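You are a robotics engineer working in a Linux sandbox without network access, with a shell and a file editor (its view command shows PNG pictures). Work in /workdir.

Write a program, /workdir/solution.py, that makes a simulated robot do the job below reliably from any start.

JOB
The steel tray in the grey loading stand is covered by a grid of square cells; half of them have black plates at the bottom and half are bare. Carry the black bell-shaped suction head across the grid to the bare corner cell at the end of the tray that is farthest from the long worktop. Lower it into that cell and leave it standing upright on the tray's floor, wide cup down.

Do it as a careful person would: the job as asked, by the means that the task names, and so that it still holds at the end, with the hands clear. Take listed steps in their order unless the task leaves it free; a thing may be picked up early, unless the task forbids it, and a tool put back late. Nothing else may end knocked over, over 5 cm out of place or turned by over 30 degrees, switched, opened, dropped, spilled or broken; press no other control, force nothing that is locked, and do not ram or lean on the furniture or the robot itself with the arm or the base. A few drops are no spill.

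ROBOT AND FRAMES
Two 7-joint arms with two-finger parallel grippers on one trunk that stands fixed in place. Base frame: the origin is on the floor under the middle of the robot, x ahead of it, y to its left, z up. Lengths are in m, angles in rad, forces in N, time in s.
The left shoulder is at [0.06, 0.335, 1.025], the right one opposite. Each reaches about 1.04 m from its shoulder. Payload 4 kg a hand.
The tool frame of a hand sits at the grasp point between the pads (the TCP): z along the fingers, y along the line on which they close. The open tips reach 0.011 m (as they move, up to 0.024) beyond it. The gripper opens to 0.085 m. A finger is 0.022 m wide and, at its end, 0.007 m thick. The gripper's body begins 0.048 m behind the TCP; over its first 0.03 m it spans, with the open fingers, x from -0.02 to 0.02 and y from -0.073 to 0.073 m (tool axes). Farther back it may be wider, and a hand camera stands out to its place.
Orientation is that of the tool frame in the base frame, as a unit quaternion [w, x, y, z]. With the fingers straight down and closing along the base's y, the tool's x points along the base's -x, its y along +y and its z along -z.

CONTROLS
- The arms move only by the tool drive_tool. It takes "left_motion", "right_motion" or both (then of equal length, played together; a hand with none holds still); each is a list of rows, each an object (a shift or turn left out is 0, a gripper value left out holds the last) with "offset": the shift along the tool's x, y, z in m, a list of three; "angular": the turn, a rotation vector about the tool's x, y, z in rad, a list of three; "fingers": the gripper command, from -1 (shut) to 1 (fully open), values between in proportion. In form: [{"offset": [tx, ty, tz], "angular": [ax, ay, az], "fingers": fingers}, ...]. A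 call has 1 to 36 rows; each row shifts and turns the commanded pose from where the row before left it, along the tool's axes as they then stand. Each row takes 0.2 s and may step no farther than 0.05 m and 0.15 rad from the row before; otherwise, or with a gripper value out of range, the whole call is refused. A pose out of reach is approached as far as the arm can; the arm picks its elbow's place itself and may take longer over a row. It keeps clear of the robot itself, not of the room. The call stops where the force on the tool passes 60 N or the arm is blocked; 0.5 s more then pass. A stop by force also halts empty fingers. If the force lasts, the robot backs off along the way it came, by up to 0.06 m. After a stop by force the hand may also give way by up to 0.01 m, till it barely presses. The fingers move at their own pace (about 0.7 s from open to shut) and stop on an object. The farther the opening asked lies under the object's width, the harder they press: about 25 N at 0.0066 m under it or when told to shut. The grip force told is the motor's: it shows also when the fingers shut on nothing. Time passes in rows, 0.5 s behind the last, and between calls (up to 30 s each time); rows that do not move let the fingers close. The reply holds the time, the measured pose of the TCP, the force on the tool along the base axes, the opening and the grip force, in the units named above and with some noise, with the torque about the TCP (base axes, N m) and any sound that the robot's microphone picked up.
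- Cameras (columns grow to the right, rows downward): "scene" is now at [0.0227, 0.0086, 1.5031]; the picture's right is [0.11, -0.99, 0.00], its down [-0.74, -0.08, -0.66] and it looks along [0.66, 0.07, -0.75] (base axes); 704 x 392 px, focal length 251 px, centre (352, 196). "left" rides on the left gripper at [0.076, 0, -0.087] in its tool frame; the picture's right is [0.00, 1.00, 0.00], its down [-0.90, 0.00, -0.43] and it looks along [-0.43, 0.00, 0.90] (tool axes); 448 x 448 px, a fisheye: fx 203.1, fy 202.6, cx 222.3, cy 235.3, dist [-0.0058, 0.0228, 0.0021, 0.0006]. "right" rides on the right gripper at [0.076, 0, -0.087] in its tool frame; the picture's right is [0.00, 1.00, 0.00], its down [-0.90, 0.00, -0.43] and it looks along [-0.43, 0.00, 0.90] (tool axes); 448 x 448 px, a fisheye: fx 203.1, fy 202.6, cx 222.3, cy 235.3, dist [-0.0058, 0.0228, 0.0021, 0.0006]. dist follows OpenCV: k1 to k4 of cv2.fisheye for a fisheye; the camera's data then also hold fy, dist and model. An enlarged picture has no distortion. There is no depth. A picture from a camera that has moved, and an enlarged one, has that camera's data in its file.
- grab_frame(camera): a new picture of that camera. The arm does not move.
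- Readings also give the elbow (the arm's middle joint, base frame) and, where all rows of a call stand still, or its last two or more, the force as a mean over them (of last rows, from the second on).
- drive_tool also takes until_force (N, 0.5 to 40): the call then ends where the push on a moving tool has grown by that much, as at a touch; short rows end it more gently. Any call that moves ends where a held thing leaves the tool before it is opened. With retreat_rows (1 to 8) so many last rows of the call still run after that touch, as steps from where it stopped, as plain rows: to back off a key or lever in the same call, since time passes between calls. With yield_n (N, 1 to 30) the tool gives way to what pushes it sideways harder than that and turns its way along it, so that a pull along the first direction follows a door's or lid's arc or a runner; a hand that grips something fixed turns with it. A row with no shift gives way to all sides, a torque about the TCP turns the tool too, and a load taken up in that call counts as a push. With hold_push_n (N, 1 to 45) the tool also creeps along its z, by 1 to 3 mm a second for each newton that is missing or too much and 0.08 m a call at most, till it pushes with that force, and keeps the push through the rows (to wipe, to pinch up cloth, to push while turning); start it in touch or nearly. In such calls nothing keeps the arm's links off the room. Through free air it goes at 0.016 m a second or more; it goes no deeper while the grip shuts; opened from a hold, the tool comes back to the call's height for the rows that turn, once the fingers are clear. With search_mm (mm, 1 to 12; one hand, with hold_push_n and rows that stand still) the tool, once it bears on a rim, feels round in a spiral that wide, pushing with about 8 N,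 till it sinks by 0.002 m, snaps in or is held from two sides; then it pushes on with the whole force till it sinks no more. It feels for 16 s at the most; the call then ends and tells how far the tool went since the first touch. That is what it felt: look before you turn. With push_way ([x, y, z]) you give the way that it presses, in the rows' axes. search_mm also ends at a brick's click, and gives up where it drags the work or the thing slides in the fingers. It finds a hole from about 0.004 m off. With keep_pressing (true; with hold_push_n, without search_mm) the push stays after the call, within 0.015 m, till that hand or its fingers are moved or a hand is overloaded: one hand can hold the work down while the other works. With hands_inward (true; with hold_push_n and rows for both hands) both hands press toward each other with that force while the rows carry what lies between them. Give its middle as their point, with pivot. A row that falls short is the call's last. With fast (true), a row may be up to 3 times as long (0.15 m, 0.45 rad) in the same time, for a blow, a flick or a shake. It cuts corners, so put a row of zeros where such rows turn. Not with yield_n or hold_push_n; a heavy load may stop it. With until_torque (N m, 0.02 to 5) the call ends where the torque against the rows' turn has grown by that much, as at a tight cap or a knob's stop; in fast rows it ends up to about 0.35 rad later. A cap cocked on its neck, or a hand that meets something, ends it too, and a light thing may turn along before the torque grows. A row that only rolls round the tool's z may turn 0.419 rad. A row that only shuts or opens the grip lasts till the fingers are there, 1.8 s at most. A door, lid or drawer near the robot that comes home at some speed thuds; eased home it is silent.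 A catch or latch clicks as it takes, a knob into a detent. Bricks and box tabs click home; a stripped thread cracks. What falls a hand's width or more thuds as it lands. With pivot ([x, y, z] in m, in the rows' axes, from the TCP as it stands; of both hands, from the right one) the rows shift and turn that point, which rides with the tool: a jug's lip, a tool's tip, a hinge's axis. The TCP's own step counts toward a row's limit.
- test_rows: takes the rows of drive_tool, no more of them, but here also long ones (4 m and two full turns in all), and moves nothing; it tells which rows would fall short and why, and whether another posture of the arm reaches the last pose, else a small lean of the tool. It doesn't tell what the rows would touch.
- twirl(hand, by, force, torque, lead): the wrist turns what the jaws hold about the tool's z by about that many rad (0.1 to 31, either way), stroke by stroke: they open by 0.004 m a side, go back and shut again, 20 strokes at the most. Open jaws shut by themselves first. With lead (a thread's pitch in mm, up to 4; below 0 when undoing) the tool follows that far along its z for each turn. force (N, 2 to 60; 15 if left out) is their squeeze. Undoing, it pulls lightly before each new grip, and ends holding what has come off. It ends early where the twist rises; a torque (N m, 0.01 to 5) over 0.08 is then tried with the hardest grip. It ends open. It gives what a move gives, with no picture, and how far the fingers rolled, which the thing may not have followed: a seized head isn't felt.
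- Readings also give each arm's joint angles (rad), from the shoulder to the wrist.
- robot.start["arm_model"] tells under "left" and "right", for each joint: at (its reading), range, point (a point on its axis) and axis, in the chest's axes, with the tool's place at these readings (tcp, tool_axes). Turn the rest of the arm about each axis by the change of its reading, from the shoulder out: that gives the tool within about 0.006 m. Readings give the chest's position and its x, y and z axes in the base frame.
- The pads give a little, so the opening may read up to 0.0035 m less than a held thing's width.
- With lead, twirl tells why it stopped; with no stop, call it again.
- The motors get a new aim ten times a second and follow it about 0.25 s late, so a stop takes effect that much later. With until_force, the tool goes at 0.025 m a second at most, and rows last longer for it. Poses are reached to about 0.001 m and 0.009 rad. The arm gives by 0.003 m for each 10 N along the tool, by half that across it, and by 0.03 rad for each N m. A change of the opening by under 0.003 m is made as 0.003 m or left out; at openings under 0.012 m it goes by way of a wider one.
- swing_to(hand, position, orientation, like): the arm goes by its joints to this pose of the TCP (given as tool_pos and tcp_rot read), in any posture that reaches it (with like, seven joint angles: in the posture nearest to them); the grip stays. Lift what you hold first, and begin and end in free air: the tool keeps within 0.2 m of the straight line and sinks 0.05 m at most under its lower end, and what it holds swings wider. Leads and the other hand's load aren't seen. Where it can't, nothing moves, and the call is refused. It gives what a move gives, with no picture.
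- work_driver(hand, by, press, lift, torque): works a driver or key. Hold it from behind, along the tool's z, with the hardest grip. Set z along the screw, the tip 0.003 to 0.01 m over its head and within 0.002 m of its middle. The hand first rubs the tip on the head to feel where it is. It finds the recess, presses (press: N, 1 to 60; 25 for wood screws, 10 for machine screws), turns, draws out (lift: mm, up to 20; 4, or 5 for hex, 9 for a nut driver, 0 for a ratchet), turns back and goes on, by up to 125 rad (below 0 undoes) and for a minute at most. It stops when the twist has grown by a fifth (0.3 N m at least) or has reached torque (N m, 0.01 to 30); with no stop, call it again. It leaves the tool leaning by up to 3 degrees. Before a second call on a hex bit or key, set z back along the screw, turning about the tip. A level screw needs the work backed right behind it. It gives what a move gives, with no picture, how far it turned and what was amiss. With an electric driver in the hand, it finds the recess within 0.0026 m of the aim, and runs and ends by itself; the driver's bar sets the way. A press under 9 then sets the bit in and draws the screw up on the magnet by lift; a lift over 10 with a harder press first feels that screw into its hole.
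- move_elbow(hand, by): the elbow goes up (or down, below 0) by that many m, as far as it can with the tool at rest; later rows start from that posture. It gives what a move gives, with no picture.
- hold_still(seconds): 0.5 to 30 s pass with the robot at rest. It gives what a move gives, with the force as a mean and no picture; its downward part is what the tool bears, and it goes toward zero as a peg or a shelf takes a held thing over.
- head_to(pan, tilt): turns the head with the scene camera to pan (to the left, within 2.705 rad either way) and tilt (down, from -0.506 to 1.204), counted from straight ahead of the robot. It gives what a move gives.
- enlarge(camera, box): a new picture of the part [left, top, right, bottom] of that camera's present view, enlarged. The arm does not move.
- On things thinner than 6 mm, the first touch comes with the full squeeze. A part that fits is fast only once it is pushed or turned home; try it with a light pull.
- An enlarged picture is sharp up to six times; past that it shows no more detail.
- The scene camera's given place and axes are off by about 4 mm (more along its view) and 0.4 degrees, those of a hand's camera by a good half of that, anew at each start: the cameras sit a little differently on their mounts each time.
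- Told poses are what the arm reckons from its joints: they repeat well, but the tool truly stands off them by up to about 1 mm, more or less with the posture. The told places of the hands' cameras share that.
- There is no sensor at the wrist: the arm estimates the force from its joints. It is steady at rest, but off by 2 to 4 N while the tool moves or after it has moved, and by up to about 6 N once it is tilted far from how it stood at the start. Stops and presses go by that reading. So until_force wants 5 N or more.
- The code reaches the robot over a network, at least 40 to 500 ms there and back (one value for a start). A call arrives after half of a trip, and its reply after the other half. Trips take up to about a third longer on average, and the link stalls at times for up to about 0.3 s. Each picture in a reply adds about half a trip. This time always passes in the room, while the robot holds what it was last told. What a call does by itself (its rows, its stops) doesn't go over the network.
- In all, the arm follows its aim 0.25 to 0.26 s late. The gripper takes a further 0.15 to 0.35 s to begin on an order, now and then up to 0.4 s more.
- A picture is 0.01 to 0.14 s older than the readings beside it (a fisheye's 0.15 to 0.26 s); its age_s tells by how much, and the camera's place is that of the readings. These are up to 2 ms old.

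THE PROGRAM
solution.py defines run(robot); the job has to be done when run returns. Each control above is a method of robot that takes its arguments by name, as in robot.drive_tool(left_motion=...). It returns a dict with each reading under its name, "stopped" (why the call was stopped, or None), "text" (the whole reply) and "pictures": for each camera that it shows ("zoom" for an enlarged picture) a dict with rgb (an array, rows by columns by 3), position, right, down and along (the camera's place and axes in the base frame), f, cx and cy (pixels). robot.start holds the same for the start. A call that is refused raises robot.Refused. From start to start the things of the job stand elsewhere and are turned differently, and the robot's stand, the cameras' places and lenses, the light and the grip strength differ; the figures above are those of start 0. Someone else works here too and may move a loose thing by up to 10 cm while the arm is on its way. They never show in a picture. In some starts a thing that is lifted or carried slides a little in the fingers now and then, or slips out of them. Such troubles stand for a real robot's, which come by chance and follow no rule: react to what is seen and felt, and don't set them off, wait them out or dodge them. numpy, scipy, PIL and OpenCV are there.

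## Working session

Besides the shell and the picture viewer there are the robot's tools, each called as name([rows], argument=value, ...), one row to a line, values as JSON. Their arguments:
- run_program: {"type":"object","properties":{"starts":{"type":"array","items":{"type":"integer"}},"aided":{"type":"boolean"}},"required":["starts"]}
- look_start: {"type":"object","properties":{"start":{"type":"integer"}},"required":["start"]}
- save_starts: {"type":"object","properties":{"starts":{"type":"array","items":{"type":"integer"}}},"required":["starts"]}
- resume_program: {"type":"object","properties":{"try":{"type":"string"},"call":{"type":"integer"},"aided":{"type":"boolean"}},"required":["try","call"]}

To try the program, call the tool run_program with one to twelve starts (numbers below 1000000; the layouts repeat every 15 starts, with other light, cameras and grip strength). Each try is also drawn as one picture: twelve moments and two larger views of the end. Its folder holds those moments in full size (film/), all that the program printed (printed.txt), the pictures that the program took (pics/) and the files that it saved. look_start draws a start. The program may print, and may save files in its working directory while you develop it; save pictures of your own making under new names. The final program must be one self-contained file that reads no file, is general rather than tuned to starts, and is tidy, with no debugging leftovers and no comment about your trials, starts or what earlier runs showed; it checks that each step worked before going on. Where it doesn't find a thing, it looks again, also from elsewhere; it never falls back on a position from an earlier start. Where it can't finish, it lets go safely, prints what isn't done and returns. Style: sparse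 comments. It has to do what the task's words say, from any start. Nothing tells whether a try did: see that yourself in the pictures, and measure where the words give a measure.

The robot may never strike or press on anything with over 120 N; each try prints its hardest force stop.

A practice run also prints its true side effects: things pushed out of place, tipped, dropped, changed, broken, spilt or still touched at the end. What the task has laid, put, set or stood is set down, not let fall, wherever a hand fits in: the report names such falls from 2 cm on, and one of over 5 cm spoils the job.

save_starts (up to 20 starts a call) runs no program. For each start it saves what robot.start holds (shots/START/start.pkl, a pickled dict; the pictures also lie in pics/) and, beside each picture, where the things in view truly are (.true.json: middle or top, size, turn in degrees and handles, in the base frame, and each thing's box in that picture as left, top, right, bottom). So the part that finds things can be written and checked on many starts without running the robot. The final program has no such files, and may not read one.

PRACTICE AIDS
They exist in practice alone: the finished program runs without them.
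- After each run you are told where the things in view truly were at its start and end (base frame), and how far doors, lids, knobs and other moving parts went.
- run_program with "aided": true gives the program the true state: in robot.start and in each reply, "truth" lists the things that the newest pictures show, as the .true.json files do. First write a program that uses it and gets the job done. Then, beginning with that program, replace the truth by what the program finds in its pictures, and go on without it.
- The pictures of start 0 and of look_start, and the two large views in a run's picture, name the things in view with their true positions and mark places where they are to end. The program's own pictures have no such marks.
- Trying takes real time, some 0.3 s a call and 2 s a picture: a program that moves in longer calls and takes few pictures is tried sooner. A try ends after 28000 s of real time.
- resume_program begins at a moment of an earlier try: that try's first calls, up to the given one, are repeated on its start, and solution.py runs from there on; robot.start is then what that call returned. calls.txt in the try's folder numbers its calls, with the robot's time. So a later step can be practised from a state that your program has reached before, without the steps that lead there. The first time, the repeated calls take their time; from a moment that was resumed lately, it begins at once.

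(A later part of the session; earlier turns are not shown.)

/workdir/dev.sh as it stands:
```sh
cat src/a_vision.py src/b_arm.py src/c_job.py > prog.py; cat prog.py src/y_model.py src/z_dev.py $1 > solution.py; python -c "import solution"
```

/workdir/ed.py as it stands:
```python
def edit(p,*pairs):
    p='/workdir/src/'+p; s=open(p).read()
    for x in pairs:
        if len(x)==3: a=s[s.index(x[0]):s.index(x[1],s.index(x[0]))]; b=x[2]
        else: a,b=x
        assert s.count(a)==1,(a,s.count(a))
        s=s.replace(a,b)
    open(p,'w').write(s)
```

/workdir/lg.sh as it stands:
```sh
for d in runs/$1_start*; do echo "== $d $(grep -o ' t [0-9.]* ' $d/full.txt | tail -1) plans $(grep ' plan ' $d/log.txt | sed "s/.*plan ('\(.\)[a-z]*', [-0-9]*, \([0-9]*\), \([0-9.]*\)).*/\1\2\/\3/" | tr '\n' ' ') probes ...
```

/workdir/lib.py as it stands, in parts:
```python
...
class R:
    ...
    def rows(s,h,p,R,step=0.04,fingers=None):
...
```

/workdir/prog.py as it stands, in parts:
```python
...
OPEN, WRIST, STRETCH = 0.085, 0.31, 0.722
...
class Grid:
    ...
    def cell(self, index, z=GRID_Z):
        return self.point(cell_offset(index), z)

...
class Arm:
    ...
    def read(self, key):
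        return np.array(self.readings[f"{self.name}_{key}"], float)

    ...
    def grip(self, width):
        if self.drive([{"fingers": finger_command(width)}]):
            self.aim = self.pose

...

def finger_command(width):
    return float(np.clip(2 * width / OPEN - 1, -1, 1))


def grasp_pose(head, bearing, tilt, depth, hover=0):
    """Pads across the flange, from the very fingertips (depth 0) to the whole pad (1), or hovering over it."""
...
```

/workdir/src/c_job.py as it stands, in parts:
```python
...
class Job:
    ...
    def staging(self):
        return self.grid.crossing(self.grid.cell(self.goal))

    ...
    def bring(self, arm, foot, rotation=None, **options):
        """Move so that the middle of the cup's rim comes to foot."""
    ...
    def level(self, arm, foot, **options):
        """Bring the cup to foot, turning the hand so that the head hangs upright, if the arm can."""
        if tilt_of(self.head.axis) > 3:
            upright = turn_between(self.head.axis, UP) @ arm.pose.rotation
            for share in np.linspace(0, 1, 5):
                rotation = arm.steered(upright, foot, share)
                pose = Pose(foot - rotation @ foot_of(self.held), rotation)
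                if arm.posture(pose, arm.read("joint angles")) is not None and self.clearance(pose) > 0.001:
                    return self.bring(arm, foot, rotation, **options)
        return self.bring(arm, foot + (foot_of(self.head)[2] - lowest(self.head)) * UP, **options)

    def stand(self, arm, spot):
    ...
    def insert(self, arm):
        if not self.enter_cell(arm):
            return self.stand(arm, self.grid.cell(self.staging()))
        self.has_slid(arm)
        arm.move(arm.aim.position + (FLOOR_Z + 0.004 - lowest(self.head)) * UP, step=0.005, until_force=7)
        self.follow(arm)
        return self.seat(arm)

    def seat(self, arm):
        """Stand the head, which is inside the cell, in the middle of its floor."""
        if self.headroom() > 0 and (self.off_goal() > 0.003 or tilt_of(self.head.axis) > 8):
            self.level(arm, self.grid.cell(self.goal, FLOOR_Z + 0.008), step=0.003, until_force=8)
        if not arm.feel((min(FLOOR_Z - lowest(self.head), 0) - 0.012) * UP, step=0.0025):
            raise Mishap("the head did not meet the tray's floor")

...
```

run_program(starts=[105,106,107,108,109,110,111,112,113,114,118,119], aided=true)

```text
start 105: the program ran to its end; ended at 95 s after 84 calls; force stops 0; side effects: none; picture: runs/023_start105/film.png
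truly, at the start (base frame, m): suction head middle [0.677, 0.285, 0.89], turned 73.0 degrees; first outer open grid cell top [0.764, -0.153, 0.795], turned 135.0 degrees; loading stand middle [0.782, 0.001, 0.43], turned 135.0 degrees; abrasive disc middle [0.245, 0.599, 0.961], turned to 0.0 degrees (shut 0.0, open 360.0); disc deburrer plug middle [0.321, 0.467, 0.912], turned 135.0 degrees; disc deburrer cord middle [0.357, 0.524, 0.896]; red-ringed short bush middle [0.444, 0.688, 0.902], turned 135.0 degrees; machined bush middle [0.49, 0.642, 0.902], turned 135.0 degrees; finished part carrier middle [0.467, 0.665, 0.876], turned 135.0 degrees; machined bush middle [0.491, 0.735, 0.902], turned 135.0 degrees; machined bush middle [0.537, 0.689, 0.902], turned 135.0 degrees; parts scale middle [0.375, 0.856, 0.879], turned 135.0 degrees; reject bin middle [0.092, 0.813, 0.915], turned 135.0 degrees; square cover plate middle [0.629, 0.61, 0.871], turned 131.0 degrees; black nest plate middle [0.697, 0.009, 0.8], turned 135.0 degrees; lid middle [0.255, 0.99, 0.933], turned 135.0 degrees
truly, at the end (base frame, m): suction head middle [0.764, -0.152, 0.825], turned 45.0 degrees; first outer open grid cell top [0.764, -0.153, 0.795], turned 135.0 degrees; loading stand middle [0.782, 0.001, 0.43], turned 135.0 degrees; disc deburrer plug middle [0.321, 0.467, 0.912], turned 135.0 degrees; disc deburrer cord middle [0.357, 0.524, 0.896]; machined bush middle [0.49, 0.642, 0.902], turned 135.0 degrees; abrasive disc middle [0.245, 0.599, 0.961], turned to 0.0 degrees (shut 0.0, open 360.0); red-ringed short bush middle [0.444, 0.688, 0.902], turned 135.0 degrees; finished part carrier middle [0.467, 0.665, 0.876], turned 135.0 degrees; machined bush middle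 [0.537, 0.689, 0.902], turned 135.0 degrees; square cover plate middle [0.629, 0.61, 0.871], turned 131.0 degrees; machined bush middle [0.491, 0.735, 0.902], turned 135.0 degrees; square cover plate middle [0.704, 0.537, 0.871], turned 136.0 degrees
truly, parts that move: abrasive disc turns from 0 (shut) to 360 (open) degrees: 0 at the start, 0 to 0 on the way, 0 at the end; vent button slides from 0 (shut) to 3 (open) mm: -0 at the start, -0 to -0 on the way, -0 at the end; sliding carrier plate slides from 0 (shut) to 240 (open) mm: 0 at the start, 0 to 0 on the way, 0 at the end

start 106: the program ran to its end; ended at 97 s after 77 calls; force stops 0; side effects: none; picture: runs/023_start106/film.png
truly, at the start (base frame, m): suction head middle [0.742, 0.293, 0.89], turned -102.0 degrees; first outer open grid cell top [0.764, -0.224, 0.795], turned 135.0 degrees; loading stand middle [0.782, -0.07, 0.43], turned 135.0 degrees; abrasive disc middle [0.245, 0.528, 0.961], turned to 0.0 degrees (shut 0.0, open 360.0); disc deburrer cord middle [0.357, 0.453, 0.896]; red-ringed short bush middle [0.444, 0.617, 0.902], turned 135.0 degrees; disc deburrer plug middle [0.321, 0.396, 0.912], turned 135.0 degrees; machined bush middle [0.49, 0.571, 0.902], turned 135.0 degrees; finished part carrier middle [0.467, 0.594, 0.876], turned 135.0 degrees; machined bush middle [0.491, 0.665, 0.902], turned 135.0 degrees; parts scale middle [0.375, 0.785, 0.879], turned 135.0 degrees; machined bush middle [0.537, 0.619, 0.902], turned 135.0 degrees; reject bin middle [0.092, 0.742, 0.915], turned 135.0 degrees; lid middle [0.255, 0.919, 0.933], turned 135.0 degrees; parts scale tare button middle [0.397, 0.885, 0.889], slid to -0.0 (shut 0.0, open 0.002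); sample tin middle [0.255, 0.919, 0.9], turned 135.0 degrees
truly, at the end (base frame, m): suction head middle [0.766, -0.223, 0.825], turned -132.0 degrees; first outer open grid cell top [0.764, -0.224, 0.795], turned 135.0 degrees; loading stand middle [0.782, -0.07, 0.43], turned 135.0 degrees; machined bush middle [0.49, 0.571, 0.902], turned 135.0 degrees; disc deburrer cord middle [0.357, 0.453, 0.896]; disc deburrer plug middle [0.321, 0.396, 0.912], turned 135.0 degrees; abrasive disc middle [0.245, 0.528, 0.961], turned to 0.0 degrees (shut 0.0, open 360.0); red-ringed short bush middle [0.444, 0.617, 0.902], turned 135.0 degrees; finished part carrier middle [0.467, 0.594, 0.876], turned 135.0 degrees; machined bush middle [0.537, 0.619, 0.902], turned 135.0 degrees; machined bush middle [0.491, 0.665, 0.902], turned 135.0 degrees; square cover plate middle [0.73, 0.575, 0.871], turned 131.0 degrees; parts scale middle [0.375, 0.785, 0.879], turned 135.0 degrees
truly, parts that move: abrasive disc turns from 0 (shut) to 360 (open) degrees: 0 at the start, 0 to 0 on the way, 0 at the end; parts scale tare button slides from 0 (shut) to 2 (open) mm: -0 at the start, -0 to -0 on the way, -0 at the end; vent button slides from 0 (shut) to 3 (open) mm: -0 at the start, -0 to -0 on the way, -0 at the end; sliding carrier plate slides from 0 (shut) to 240 (open) mm: 0 at the start, 0 to 0 on the way, 0 at the end

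start 107: the program ran to its end; ended at 80 s after 71 calls; force stops 0; side effects: none; picture: runs/023_start107/film.png
truly, at the start (base frame, m): suction head middle [0.513, 0.197, 0.89], turned 61.0 degrees; first outer open grid cell top [0.693, -0.153, 0.795], turned 135.0 degrees; loading stand middle [0.711, 0.001, 0.43], turned 135.0 degrees; vent button middle [0.513, 0.197, 0.922], slid to -0.0 (shut 0.0, open 0.003); disc deburrer plug middle [0.25, 0.467, 0.912], turned 135.0 degrees; black nest plate middle [0.626, 0.009, 0.8], turned 135.0 degrees; disc deburrer cord middle [0.286, 0.524, 0.896]; steel cell grid middle [0.742, 0.033, 0.817], turned 135.0 degrees
truly, at the end (base frame, m): suction head middle [0.694, -0.153, 0.825], turned 37.0 degrees; first outer open grid cell top [0.693, -0.153, 0.795], turned 135.0 degrees; loading stand middle [0.711, 0.001, 0.43], turned 135.0 degrees; machined bush middle [0.419, 0.642, 0.902], turned 135.0 degrees; disc deburrer plug middle [0.25, 0.467, 0.912], turned 135.0 degrees; disc deburrer cord middle [0.286, 0.524, 0.896]; square cover plate middle [0.549, 0.619, 0.871], turned 131.0 degrees; square cover plate middle [0.624, 0.547, 0.871], turned 136.0 degrees; machined bush middle [0.467, 0.689, 0.902], turned 135.0 degrees; finished part carrier middle [0.396, 0.665, 0.876], turned 135.0 degrees; red-ringed short bush middle [0.373, 0.688, 0.902], turned 135.0 degrees; abrasive disc middle [0.175, 0.599, 0.961], turned to 0.0 degrees (shut 0.0, open 360.0); machined bush middle [0.421, 0.735, 0.902], turned 135.0 degrees
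truly, parts that move: vent button slides from 0 (shut) to 3 (open) mm: -0 at the start, -0 to -0 on the way, -0 at the end; abrasive disc turns from 0 (shut) to 360 (open) degrees: 0 at the start, 0 to 0 on the way, 0 at the end; sliding carrier plate slides from 0 (shut) to 240 (open) mm: 0 at the start, 0 to 0 on the way, 0 at the end

start 108: the program ran to its end; ended at 93 s after 73 calls; force stops 0; side effects: none; picture: runs/023_start108/film.png
truly, at the start (base frame, m): suction head middle [0.518, 0.16, 0.89], turned -33.0 degrees; first outer open grid cell top [0.693, -0.153, 0.795], turned 135.0 degrees; loading stand middle [0.711, 0.001, 0.43], turned 135.0 degrees; vent button middle [0.518, 0.16, 0.922], slid to -0.0 (shut 0.0, open 0.003); black nest plate middle [0.626, 0.009, 0.8], turned 135.0 degrees; disc deburrer plug middle [0.25, 0.467, 0.912], turned 135.0 degrees; steel cell grid middle [0.742, 0.033, 0.817], turned 135.0 degrees; disc deburrer cord middle [0.286, 0.524, 0.896]
truly, at the end (base frame, m): suction head middle [0.693, -0.152, 0.825], turned -59.0 degrees; first outer open grid cell top [0.693, -0.153, 0.795], turned 135.0 degrees; loading stand middle [0.711, 0.001, 0.43], turned 135.0 degrees; machined bush middle [0.419, 0.642, 0.902], turned 135.0 degrees; disc deburrer plug middle [0.25, 0.467, 0.912], turned 135.0 degrees; disc deburrer cord middle [0.286, 0.524, 0.896]; square cover plate middle [0.615, 0.553, 0.871], turned 131.0 degrees; machined bush middle [0.467, 0.689, 0.902], turned 135.0 degrees; finished part carrier middle [0.396, 0.665, 0.876], turned 135.0 degrees; red-ringed short bush middle [0.373, 0.688, 0.902], turned 135.0 degrees; abrasive disc middle [0.175, 0.599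, 0.961], turned to 0.0 degrees (shut 0.0, open 360.0); square cover plate middle [0.691, 0.48, 0.871], turned 136.0 degrees; machined bush middle [0.421, 0.735, 0.902], turned 135.0 degrees
truly, parts that move: vent button slides from 0 (shut) to 3 (open) mm: -0 at the start, -0 to -0 on the way, -0 at the end; abrasive disc turns from 0 (shut) to 360 (open) degrees: 0 at the start, 0 to 0 on the way, 0 at the end; sliding carrier plate slides from 0 (shut) to 240 (open) mm: 0 at the start, 0 to 0 on the way, 0 at the end

start 109: the program ran to its end; ended at 93 s after 69 calls; force stops 0; side effects: none; picture: runs/023_start109/film.png
truly, at the start (base frame, m): suction head middle [0.542, 0.149, 0.89], turned -89.0 degrees; first outer open grid cell top [0.764, -0.153, 0.795], turned 135.0 degrees; loading stand middle [0.782, 0.001, 0.43], turned 135.0 degrees; vent button middle [0.542, 0.149, 0.922], slid to -0.0 (shut 0.0, open 0.003); disc deburrer plug middle [0.321, 0.467, 0.912], turned 135.0 degrees; disc deburrer cord middle [0.357, 0.524, 0.896]; black nest plate middle [0.697, 0.009, 0.8], turned 135.0 degrees
truly, at the end (base frame, m): suction head middle [0.764, -0.152, 0.825], turned -116.0 degrees; first outer open grid cell top [0.764, -0.153, 0.795], turned 135.0 degrees; loading stand middle [0.782, 0.001, 0.43], turned 135.0 degrees; disc deburrer plug middle [0.321, 0.467, 0.912], turned 135.0 degrees; disc deburrer cord middle [0.357, 0.524, 0.896]; machined bush middle [0.49, 0.642, 0.902], turned 135.0 degrees; abrasive disc middle [0.245, 0.599, 0.961], turned to 0.0 degrees (shut 0.0, open 360.0); red-ringed short bush middle [0.444, 0.688, 0.902], turned 135.0 degrees; finished part carrier middle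 [0.467, 0.665, 0.876], turned 135.0 degrees; machined bush middle [0.537, 0.689, 0.902], turned 135.0 degrees; square cover plate middle [0.605, 0.634, 0.871], turned 131.0 degrees; machined bush middle [0.491, 0.735, 0.902], turned 135.0 degrees; square cover plate middle [0.68, 0.561, 0.871], turned 136.0 degrees
truly, parts that move: vent button slides from 0 (shut) to 3 (open) mm: -0 at the start, -0 to -0 on the way, -0 at the end; abrasive disc turns from 0 (shut) to 360 (open) degrees: 0 at the start, 0 to 0 on the way, 0 at the end; sliding carrier plate slides from 0 (shut) to 240 (open) mm: 0 at the start, 0 to 0 on the way, 0 at the end

start 110: the program ran to its end; ended at 102 s after 79 calls; force stops 0; side effects: none; picture: runs/023_start110/film.png
truly, at the start (base frame, m): suction head middle [0.742, 0.366, 0.89], turned -16.0 degrees; first outer open grid cell top [0.764, -0.153, 0.795], turned 135.0 degrees; loading stand middle [0.782, 0.001, 0.43], turned 135.0 degrees; abrasive disc middle [0.245, 0.599, 0.961], turned to 0.0 degrees (shut 0.0, open 360.0); disc deburrer plug middle [0.321, 0.467, 0.912], turned 135.0 degrees; disc deburrer cord middle [0.357, 0.524, 0.896]; red-ringed short bush middle [0.444, 0.688, 0.902], turned 135.0 degrees; machined bush middle [0.49, 0.642, 0.902], turned 135.0 degrees; finished part carrier middle [0.467, 0.665, 0.876], turned 135.0 degrees; machined bush middle [0.491, 0.735, 0.902], turned 135.0 degrees; machined bush middle [0.537, 0.689, 0.902], turned 135.0 degrees; reject bin middle [0.092, 0.813, 0.915], turned 135.0 degrees; parts scale middle [0.375, 0.856, 0.879], turned 135.0 degrees; black nest plate middle [0.697, 0.009, 0.8], turned 135.0 degrees; square cover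 plate middle [0.622, 0.617, 0.871], turned 131.0 degrees; lid middle [0.255, 0.99, 0.933], turned 135.0 degrees
truly, at the end (base frame, m): suction head middle [0.764, -0.153, 0.825], turned -56.0 degrees; first outer open grid cell top [0.764, -0.153, 0.795], turned 135.0 degrees; loading stand middle [0.782, 0.001, 0.43], turned 135.0 degrees; disc deburrer plug middle [0.321, 0.467, 0.912], turned 135.0 degrees; disc deburrer cord middle [0.357, 0.524, 0.896]; machined bush middle [0.49, 0.642, 0.902], turned 135.0 degrees; abrasive disc middle [0.245, 0.599, 0.961], turned to 0.0 degrees (shut 0.0, open 360.0); red-ringed short bush middle [0.444, 0.688, 0.902], turned 135.0 degrees; finished part carrier middle [0.467, 0.665, 0.876], turned 135.0 degrees; machined bush middle [0.537, 0.689, 0.902], turned 135.0 degrees; square cover plate middle [0.622, 0.617, 0.871], turned 131.0 degrees; machined bush middle [0.491, 0.735, 0.902], turned 135.0 degrees; square cover plate middle [0.697, 0.544, 0.871], turned 136.0 degrees
truly, parts that move: abrasive disc turns from 0 (shut) to 360 (open) degrees: 0 at the start, 0 to 0 on the way, 0 at the end; vent button slides from 0 (shut) to 3 (open) mm: -0 at the start, -0 to -0 on the way, -0 at the end; sliding carrier plate slides from 0 (shut) to 240 (open) mm: 0 at the start, 0 to 0 on the way, 0 at the end

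start 111: the program ran to its end; ended at 95 s after 72 calls; force stops 0; side effects: none; picture: runs/023_start111/film.png
truly, at the start (base frame, m): suction head middle [0.671, 0.291, 0.89], turned 14.0 degrees; loading stand middle [0.746, -0.034, 0.43], turned 135.0 degrees; abrasive disc middle [0.21, 0.564, 0.961], turned to 0.0 degrees (shut 0.0, open 360.0); disc deburrer cord middle [0.321, 0.489, 0.896]; disc deburrer plug middle [0.286, 0.431, 0.912], turned 135.0 degrees; red-ringed short bush middle [0.408, 0.652, 0.902], turned 135.0 degrees; machined bush middle [0.454, 0.606, 0.902], turned 135.0 degrees; finished part carrier middle [0.431, 0.629, 0.876], turned 135.0 degrees; machined bush middle [0.456, 0.7, 0.902], turned 135.0 degrees; machined bush middle [0.502, 0.654, 0.902], turned 135.0 degrees; parts scale middle [0.339, 0.82, 0.879], turned 135.0 degrees; reject bin middle [0.057, 0.778, 0.915], turned 135.0 degrees; parts scale tare button middle [0.361, 0.92, 0.889], slid to -0.0 (shut 0.0, open 0.002); lid middle [0.219, 0.955, 0.933], turned 135.0 degrees; sample tin middle [0.219, 0.955, 0.9], turned 135.0 degrees; square cover plate middle [0.653, 0.569, 0.871], turned 131.0 degrees
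truly, at the end (base frame, m): suction head middle [0.728, -0.187, 0.825], turned -14.0 degrees; first outer open grid cell top [0.728, -0.188, 0.795], turned 135.0 degrees; loading stand middle [0.746, -0.034, 0.43], turned 135.0 degrees; machined bush middle [0.454, 0.606, 0.902], turned 135.0 degrees; disc deburrer plug middle [0.286, 0.431, 0.912], turned 135.0 degrees; disc deburrer cord middle [0.321, 0.489, 0.896]; machined bush middle [0.502, 0.654, 0.902], turned 135.0 degrees; red-ringed short bush middle [0.408, 0.652, 0.902], turned 135.0 degrees; finished part carrier middle [0.431, 0.629, 0.876], turned 135.0 degrees; abrasive disc middle [0.21, 0.564, 0.961], turned to 0.0 degrees (shut 0.0, open 360.0); machined bush middle [0.456, 0.7, 0.902], turned 135.0 degrees; square cover plate middle [0.653, 0.569, 0.871], turned 131.0 degrees; square cover plate middle [0.729, 0.496, 0.871], turned 136.0 degrees
truly, parts that move: abrasive disc turns from 0 (shut) to 360 (open) degrees: 0 at the start, 0 to 0 on the way, 0 at the end; parts scale tare button slides from 0 (shut) to 2 (open) mm: -0 at the start, -0 to -0 on the way, -0 at the end; vent button slides from 0 (shut) to 3 (open) mm: -0 at the start, -0 to -0 on the way, -0 at the end; sliding carrier plate slides from 0 (shut) to 240 (open) mm: 0 at the start, 0 to 0 on the way, 0 at the end

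start 112: the program ran to its end; ended at 132 s after 101 calls; force stops 0; side effects: none; picture: runs/023_start112/film.png
truly, at the start (base frame, m): suction head middle [0.694, 0.261, 0.89], turned -38.0 degrees; first outer open grid cell top [0.728, -0.188, 0.795], turned 135.0 degrees; loading stand middle [0.746, -0.034, 0.43], turned 135.0 degrees; disc deburrer plug middle [0.286, 0.431, 0.912], turned 135.0 degrees; disc deburrer cord middle [0.321, 0.489, 0.896]; abrasive disc middle [0.21, 0.564, 0.961], turned to 0.0 degrees (shut 0.0, open 360.0)
truly, at the end (base frame, m): suction head middle [0.729, -0.187, 0.825], turned -82.0 degrees; first outer open grid cell top [0.728, -0.188, 0.795], turned 135.0 degrees; loading stand middle [0.746, -0.034, 0.43], turned 135.0 degrees; machined bush middle [0.454, 0.606, 0.902], turned 135.0 degrees; disc deburrer plug middle [0.286, 0.431, 0.912], turned 135.0 degrees; disc deburrer cord middle [0.321, 0.489, 0.896]; machined bush middle [0.502, 0.654, 0.902], turned 135.0 degrees; red-ringed short bush middle [0.408, 0.652, 0.902], turned 135.0 degrees; finished part carrier middle [0.431, 0.629, 0.876], turned 135.0 degrees; abrasive disc middle [0.21, 0.564, 0.961], turned to 0.0 degrees (shut 0.0, open 360.0); machined bush middle [0.456, 0.7, 0.902], turned 135.0 degrees; square cover plate middle [0.71, 0.625, 0.871], turned 131.0 degrees; square cover plate middle [0.786, 0.552, 0.871], turned 136.0 degrees
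truly, parts that move: abrasive disc turns from 0 (shut) to 360 (open) degrees: 0 at the start, 0 to 0 on the way, 0 at the end; vent button slides from 0 (shut) to 3 (open) mm: -0 at the start, -0 to -0 on the way, -0 at the end; sliding carrier plate slides from 0 (shut) to 240 (open) mm: 0 at the start, 0 to 0 on the way, 0 at the end

start 113: the program ran to its end; ended at 85 s after 70 calls; force stops 0; side effects: none; picture: runs/023_start113/film.png
truly, at the start (base frame, m): suction head middle [0.424, 0.047, 0.89], turned -138.0 degrees; first outer open grid cell top [0.728, -0.188, 0.795], turned 135.0 degrees; loading stand middle [0.746, -0.034, 0.43], turned 135.0 degrees; vent button middle [0.424, 0.047, 0.922], slid to -0.0 (shut 0.0, open 0.003); black nest plate middle [0.662, -0.026, 0.8], turned 135.0 degrees; disc deburrer plug middle [0.286, 0.431, 0.912], turned 135.0 degrees; steel cell grid middle [0.777, -0.003, 0.817], turned 135.0 degrees
truly, at the end (base frame, m): suction head middle [0.73, -0.188, 0.825], turned -168.0 degrees; first outer open grid cell top [0.728, -0.188, 0.795], turned 135.0 degrees; loading stand middle [0.746, -0.034, 0.43], turned 135.0 degrees; machined bush middle [0.454, 0.606, 0.902], turned 135.0 degrees; disc deburrer plug middle [0.286, 0.431, 0.912], turned 135.0 degrees; disc deburrer cord middle [0.321, 0.489, 0.896]; machined bush middle [0.502, 0.654, 0.902], turned 135.0 degrees; red-ringed short bush middle [0.408, 0.652, 0.902], turned 135.0 degrees; finished part carrier middle [0.431, 0.629, 0.876], turned 135.0 degrees; abrasive disc middle [0.21, 0.564, 0.961], turned to 0.0 degrees (shut 0.0, open 360.0); machined bush middle [0.456, 0.7, 0.902], turned 135.0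 degrees; square cover plate middle [0.688, 0.603, 0.871], turned 131.0 degrees; square cover plate middle [0.764, 0.53, 0.871], turned 136.0 degrees
truly, parts that move: vent button slides from 0 (shut) to 3 (open) mm: -0 at the start, -0 to -0 on the way, -0 at the end; abrasive disc turns from 0 (shut) to 360 (open) degrees: 0 at the start, 0 to 0 on the way, 0 at the end; sliding carrier plate slides from 0 (shut) to 240 (open) mm: 0 at the start, 0 to 0 on the way, 0 at the end

start 114: the program ran to its end; ended at 102 s after 75 calls; force stops 0; side effects: none; picture: runs/023_start114/film.png
truly, at the start (base frame, m): suction head middle [0.619, 0.282, 0.89], turned -78.0 degrees; loading stand middle [0.746, 0.036, 0.43], turned 135.0 degrees; disc deburrer plug middle [0.286, 0.502, 0.912], turned 135.0 degrees; black nest plate middle [0.662, 0.045, 0.8], turned 135.0 degrees
truly, at the end (base frame, m): suction head middle [0.729, -0.117, 0.825], turned -110.0 degrees; loading stand middle [0.746, 0.036, 0.43], turned 135.0 degrees; disc deburrer plug middle [0.286, 0.502, 0.912], turned 135.0 degrees; disc deburrer cord middle [0.321, 0.56, 0.896]; machined bush middle [0.454, 0.677, 0.902], turned 135.0 degrees; square cover plate middle [0.588, 0.651, 0.871], turned 131.0 degrees; finished part carrier middle [0.431, 0.7, 0.876], turned 135.0 degrees; machined bush middle [0.502, 0.725, 0.902], turned 135.0 degrees; red-ringed short bush middle [0.408, 0.723, 0.902], turned 135.0 degrees; square cover plate middle [0.664, 0.578, 0.871], turned 136.0 degrees; machined bush middle [0.456, 0.771, 0.902], turned 135.0 degrees
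truly, parts that move: abrasive disc turns from 0 (shut) to 360 (open) degrees: 0 at the start, 0 to 0 on the way, 0 at the end; vent button slides from 0 (shut) to 3 (open) mm: -0 at the start, -0 to -0 on the way, -0 at the end; sliding carrier plate slides from 0 (shut) to 240 (open) mm: 0 at the start, 0 to 0 on the way, 0 at the end

start 118: the program ran to its end; ended at 94 s after 74 calls; force stops 0; side effects: none; picture: runs/023_start118/film.png
truly, at the start (base frame, m): suction head middle [0.585, 0.202, 0.89], turned 70.0 degrees; first outer open grid cell top [0.764, -0.153, 0.795], turned 135.0 degrees; loading stand middle [0.782, 0.001, 0.43], turned 135.0 degrees; vent button middle [0.585, 0.202, 0.922], slid to -0.0 (shut 0.0, open 0.003); disc deburrer plug middle [0.321, 0.467, 0.912], turned 135.0 degrees; black nest plate middle [0.697, 0.009, 0.8], turned 135.0 degrees; disc deburrer cord middle [0.357, 0.524, 0.896]
truly, at the end (base frame, m): suction head middle [0.764, -0.153, 0.825], turned 44.0 degrees; first outer open grid cell top [0.764, -0.153, 0.795], turned 135.0 degrees; loading stand middle [0.782, 0.001, 0.43], turned 135.0 degrees; disc deburrer plug middle [0.321, 0.467, 0.912], turned 135.0 degrees; disc deburrer cord middle [0.357, 0.524, 0.896]; machined bush middle [0.49, 0.642, 0.902], turned 135.0 degrees; abrasive disc middle [0.245, 0.599, 0.961], turned to 0.0 degrees (shut 0.0, open 360.0); red-ringed short bush middle [0.444, 0.688, 0.902], turned 135.0 degrees; finished part carrier middle [0.467, 0.665, 0.876], turned 135.0 degrees; machined bush middle [0.537, 0.689, 0.902], turned 135.0 degrees; square cover plate middle [0.617, 0.622, 0.871], turned 131.0 degrees; machined bush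 middle [0.491, 0.735, 0.902], turned 135.0 degrees; square cover plate middle [0.693, 0.549, 0.871], turned 136.0 degrees
truly, parts that move: vent button slides from 0 (shut) to 3 (open) mm: -0 at the start, -0 to -0 on the way, -0 at the end; abrasive disc turns from 0 (shut) to 360 (open) degrees: 0 at the start, 0 to 0 on the way, 0 at the end; sliding carrier plate slides from 0 (shut) to 240 (open) mm: 0 at the start, 0 to 0 on the way, 0 at the end

start 119: the program ran to its end; ended at 105 s after 83 calls; force stops 0; side effects: none; picture: runs/023_start119/film.png
truly, at the start (base frame, m): suction head middle [0.466, 0.117, 0.89], turned -32.0 degrees; first outer open grid cell top [0.693, -0.153, 0.795], turned 135.0 degrees; loading stand middle [0.711, 0.001, 0.43], turned 135.0 degrees; vent button middle [0.466, 0.117, 0.922], slid to -0.0 (shut 0.0, open 0.003); disc deburrer plug middle [0.25, 0.467, 0.912], turned 135.0 degrees
truly, at the end (base frame, m): suction head middle [0.694, -0.152, 0.825], turned -60.0 degrees; first outer open grid cell top [0.693, -0.153, 0.795], turned 135.0 degrees; loading stand middle [0.711, 0.001, 0.43], turned 135.0 degrees; machined bush middle [0.419, 0.642, 0.902], turned 135.0 degrees; disc deburrer plug middle [0.25, 0.467, 0.912], turned 135.0 degrees; disc deburrer cord middle [0.286, 0.524, 0.896]; machined bush middle [0.467, 0.689, 0.902], turned 135.0 degrees; finished part carrier middle [0.396, 0.665, 0.876], turned 135.0 degrees; red-ringed short bush middle [0.373, 0.688, 0.902], turned 135.0 degrees; abrasive disc middle [0.175, 0.599, 0.961], turned to 0.0 degrees (shut 0.0, open 360.0); machined bush middle [0.421, 0.735, 0.902], turned 135.0 degrees; square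 cover plate middle [0.673, 0.659, 0.871], turned 131.0 degrees; square cover plate middle [0.749, 0.586, 0.871], turned 136.0 degrees
truly, parts that move: vent button slides from 0 (shut) to 3 (open) mm: -0 at the start, -0 to -0 on the way, -0 at the end; abrasive disc turns from 0 (shut) to 360 (open) degrees: 0 at the start, 0 to 0 on the way, 0 at the end; sliding carrier plate slides from 0 (shut) to 240 (open) mm: 0 at the start, 0 to 0 on the way, 0 at the end
```

```bash
cd /workdir; sh lg.sh 023
```

```text
== runs/023_start105  t 95.2  plans r37/1 r12/0  probes 2 stuck 0 slid 3 grid 1
== runs/023_start106  t 96.7  plans r47/1 r12/0  probes 1 stuck 0 slid 0 grid 1
== runs/023_start107  t 79.6  plans r12/1 r12/0  probes 1 stuck 0 slid 0 grid 1
== runs/023_start108  t 92.8  plans r12/1 r12/0  probes 1 stuck 0 slid 0 grid 1
== runs/023_start109  t 93.1  plans r12/1 r12/0  probes 1 stuck 0 slid 0 grid 1
== runs/023_start110  t 101.5  plans l32/1 l32/0  probes 1 stuck 0 slid 1 grid 1
== runs/023_start111  t 95.0  plans r37/1 r12/0  probes 1 stuck 0 slid 0 grid 1
== runs/023_start112  t 131.8  plans r37/1 r22/1 r12/0  probes 1 stuck 0 slid 2 grid 1
== runs/023_start113  t 85.0  plans r12/1 r12/0  probes 1 stuck 0 slid 0 grid 1
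== runs/023_start114  t 101.7  plans l17/1 l22/0  probes 1 stuck 0 slid 1 grid 1
== runs/023_start118  t 93.5  plans r12/1 r12/0  probes 1 stuck 0 slid 1 grid 1
== runs/023_start119  t 104.7  plans r12/1 r12/0  probes 2 stuck 0 slid 2 grid 1
```

```bash
cd /workdir && python - <<'E'
from ed import edit
edit('c_job.py',("""            return self.stand(arm, self.grid.cell(self.staging()))
""","""            self.stand(arm, self.grid.cell(self.staging()))
            return
"""),("        return self.seat(arm)\n","        self.seat(arm)\n"),
("""                    return self.bring(arm, foot, rotation, **options)
        return self.bring(arm, foot + (""","""                    self.bring(arm, foot, rotation, **options)
                    return
        self.bring(arm, foot + ("""))
E
sh dev.sh && cp prog.py solution.py && python - <<'E'
import ast,re,collections
s=open('/workdir/solution.py').read(); t=ast.parse(s)
used=collections.Counter([n.id for n in ast.walk(t) if isinstance(n,ast.Name) and isinstance(n.ctx,ast.Load)]+[n.attr for n in ast.walk(t) if isinstance(n,ast.Attribute) and isinstance(n.ctx,ast.Load)])
defs={n.name for n in ast.walk(t) if isinstance(n,(ast.FunctionDef,ast.ClassDef))}|{n.id for n in ast.walk(t) if isinstance(n,ast.Name) and isinstance(n.ctx,ast.Store)}|{(a.asname or a.name) for n in ast.walk(t) if isinstance(n,(ast.Import,ast.ImportFrom)) for a in n.names}|{a.arg for n in ast.walk(t) if isinstance(n,ast.arguments) for a in n.args}
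print('unused',[d for d in defs if not used[d]])
print('long',[i+1 for i,l in enumerate(s.split('\n')) if len(l)>120], len(s.split('\n')))
E
grep -n -e '#' -e 'truth' -e 'open(' -e 'print(' -e 'width=' -e 'width is' solution.py
```

```text
unused ['run', '__init__', '_']
long [] 1116
14:# Loading stand and grid; pairs are (along the tray, across it).
23:# Suction head: radius over height, counted from its middle towards the flange.
29:# Robot.
242:    # A far edge also shows the plate's inner wall, which blurs it.
319:        # Against the black plates no outline is to be expected.
429:    # The worktop has the stand's grey; beyond the free end one sees the floor.
539:    def move(self, position, rotation=None, step=0.02, width=None, **options):
547:        if width is not None:
667:    # Looking
755:    # Planning
818:            # One hand should see the job through, so that the head is not left alone on the bars.
839:    # Taking hold
896:    # Minding the head in the fingers
944:    # Moving the head
1065:    # The whole job
1076:            print(f"Looking again: {mishap}")
1104:                print(f"The {arm.name} hand stays where it is: {reason}")
1111:        print("The suction head stands in the bare corner cell.")
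1113:        print(f"Not done, the suction head does not stand in the corner cell: {reason}")
```

```bash
cd /workdir && python - <<'E'
from ed import edit
edit('b_arm.py',("step=0.02, width=None, **options","step=0.02, **options"),
("""        if width is not None:
            rows[0]["fingers"] = finger_command(width)
""",""),
("""[{"fingers": finger_command(width)}]""","""[{"fingers": 2 * width / OPEN - 1}]"""),
("""

def finger_command(width):
    return float(np.clip(2 * width / OPEN - 1, -1, 1))
""",""))
E
sh dev.sh && cp prog.py solution.py && sed -n '612,630p' solution.py && python -c "import solution" && md5sum solution.py
```

```text
        if self.posture(pose) is None:
            self.rest()
        else:
            self.swing(pose)

    def rest(self):
        side = np.sign(self.shoulder[1])
        pose = Pose(np.array([0.46, 0.47 * side, 1.17]), lean(-0.7 * side, 0.6))
        if np.linalg.norm(self.aim.position - pose.position) > 0.02:
            self.swing(pose)


def grasp_pose(head, bearing, tilt, depth, hover=0):
    """Pads across the flange, from the very fingertips (depth 0) to the whole pad (1), or hovering over it."""
    rotation = turn_between(UP, head.axis) @ lean(bearing, tilt)
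    shallow = np.array([-0.007 * np.sin(tilt), 0, 0.015])
    deep = min(0.012, 0.008 / np.sin(tilt)) * np.array([np.sin(tilt), 0, -np.cos(tilt)])
    flange = shallow + depth * (deep - shallow)
    height = hover * (0.03 + 0.025 * depth + 0.02 * np.hypot(*head.axis[:2]))
910e9bdd8a77d5ac7a4c6137d44187bc  solution.py
```

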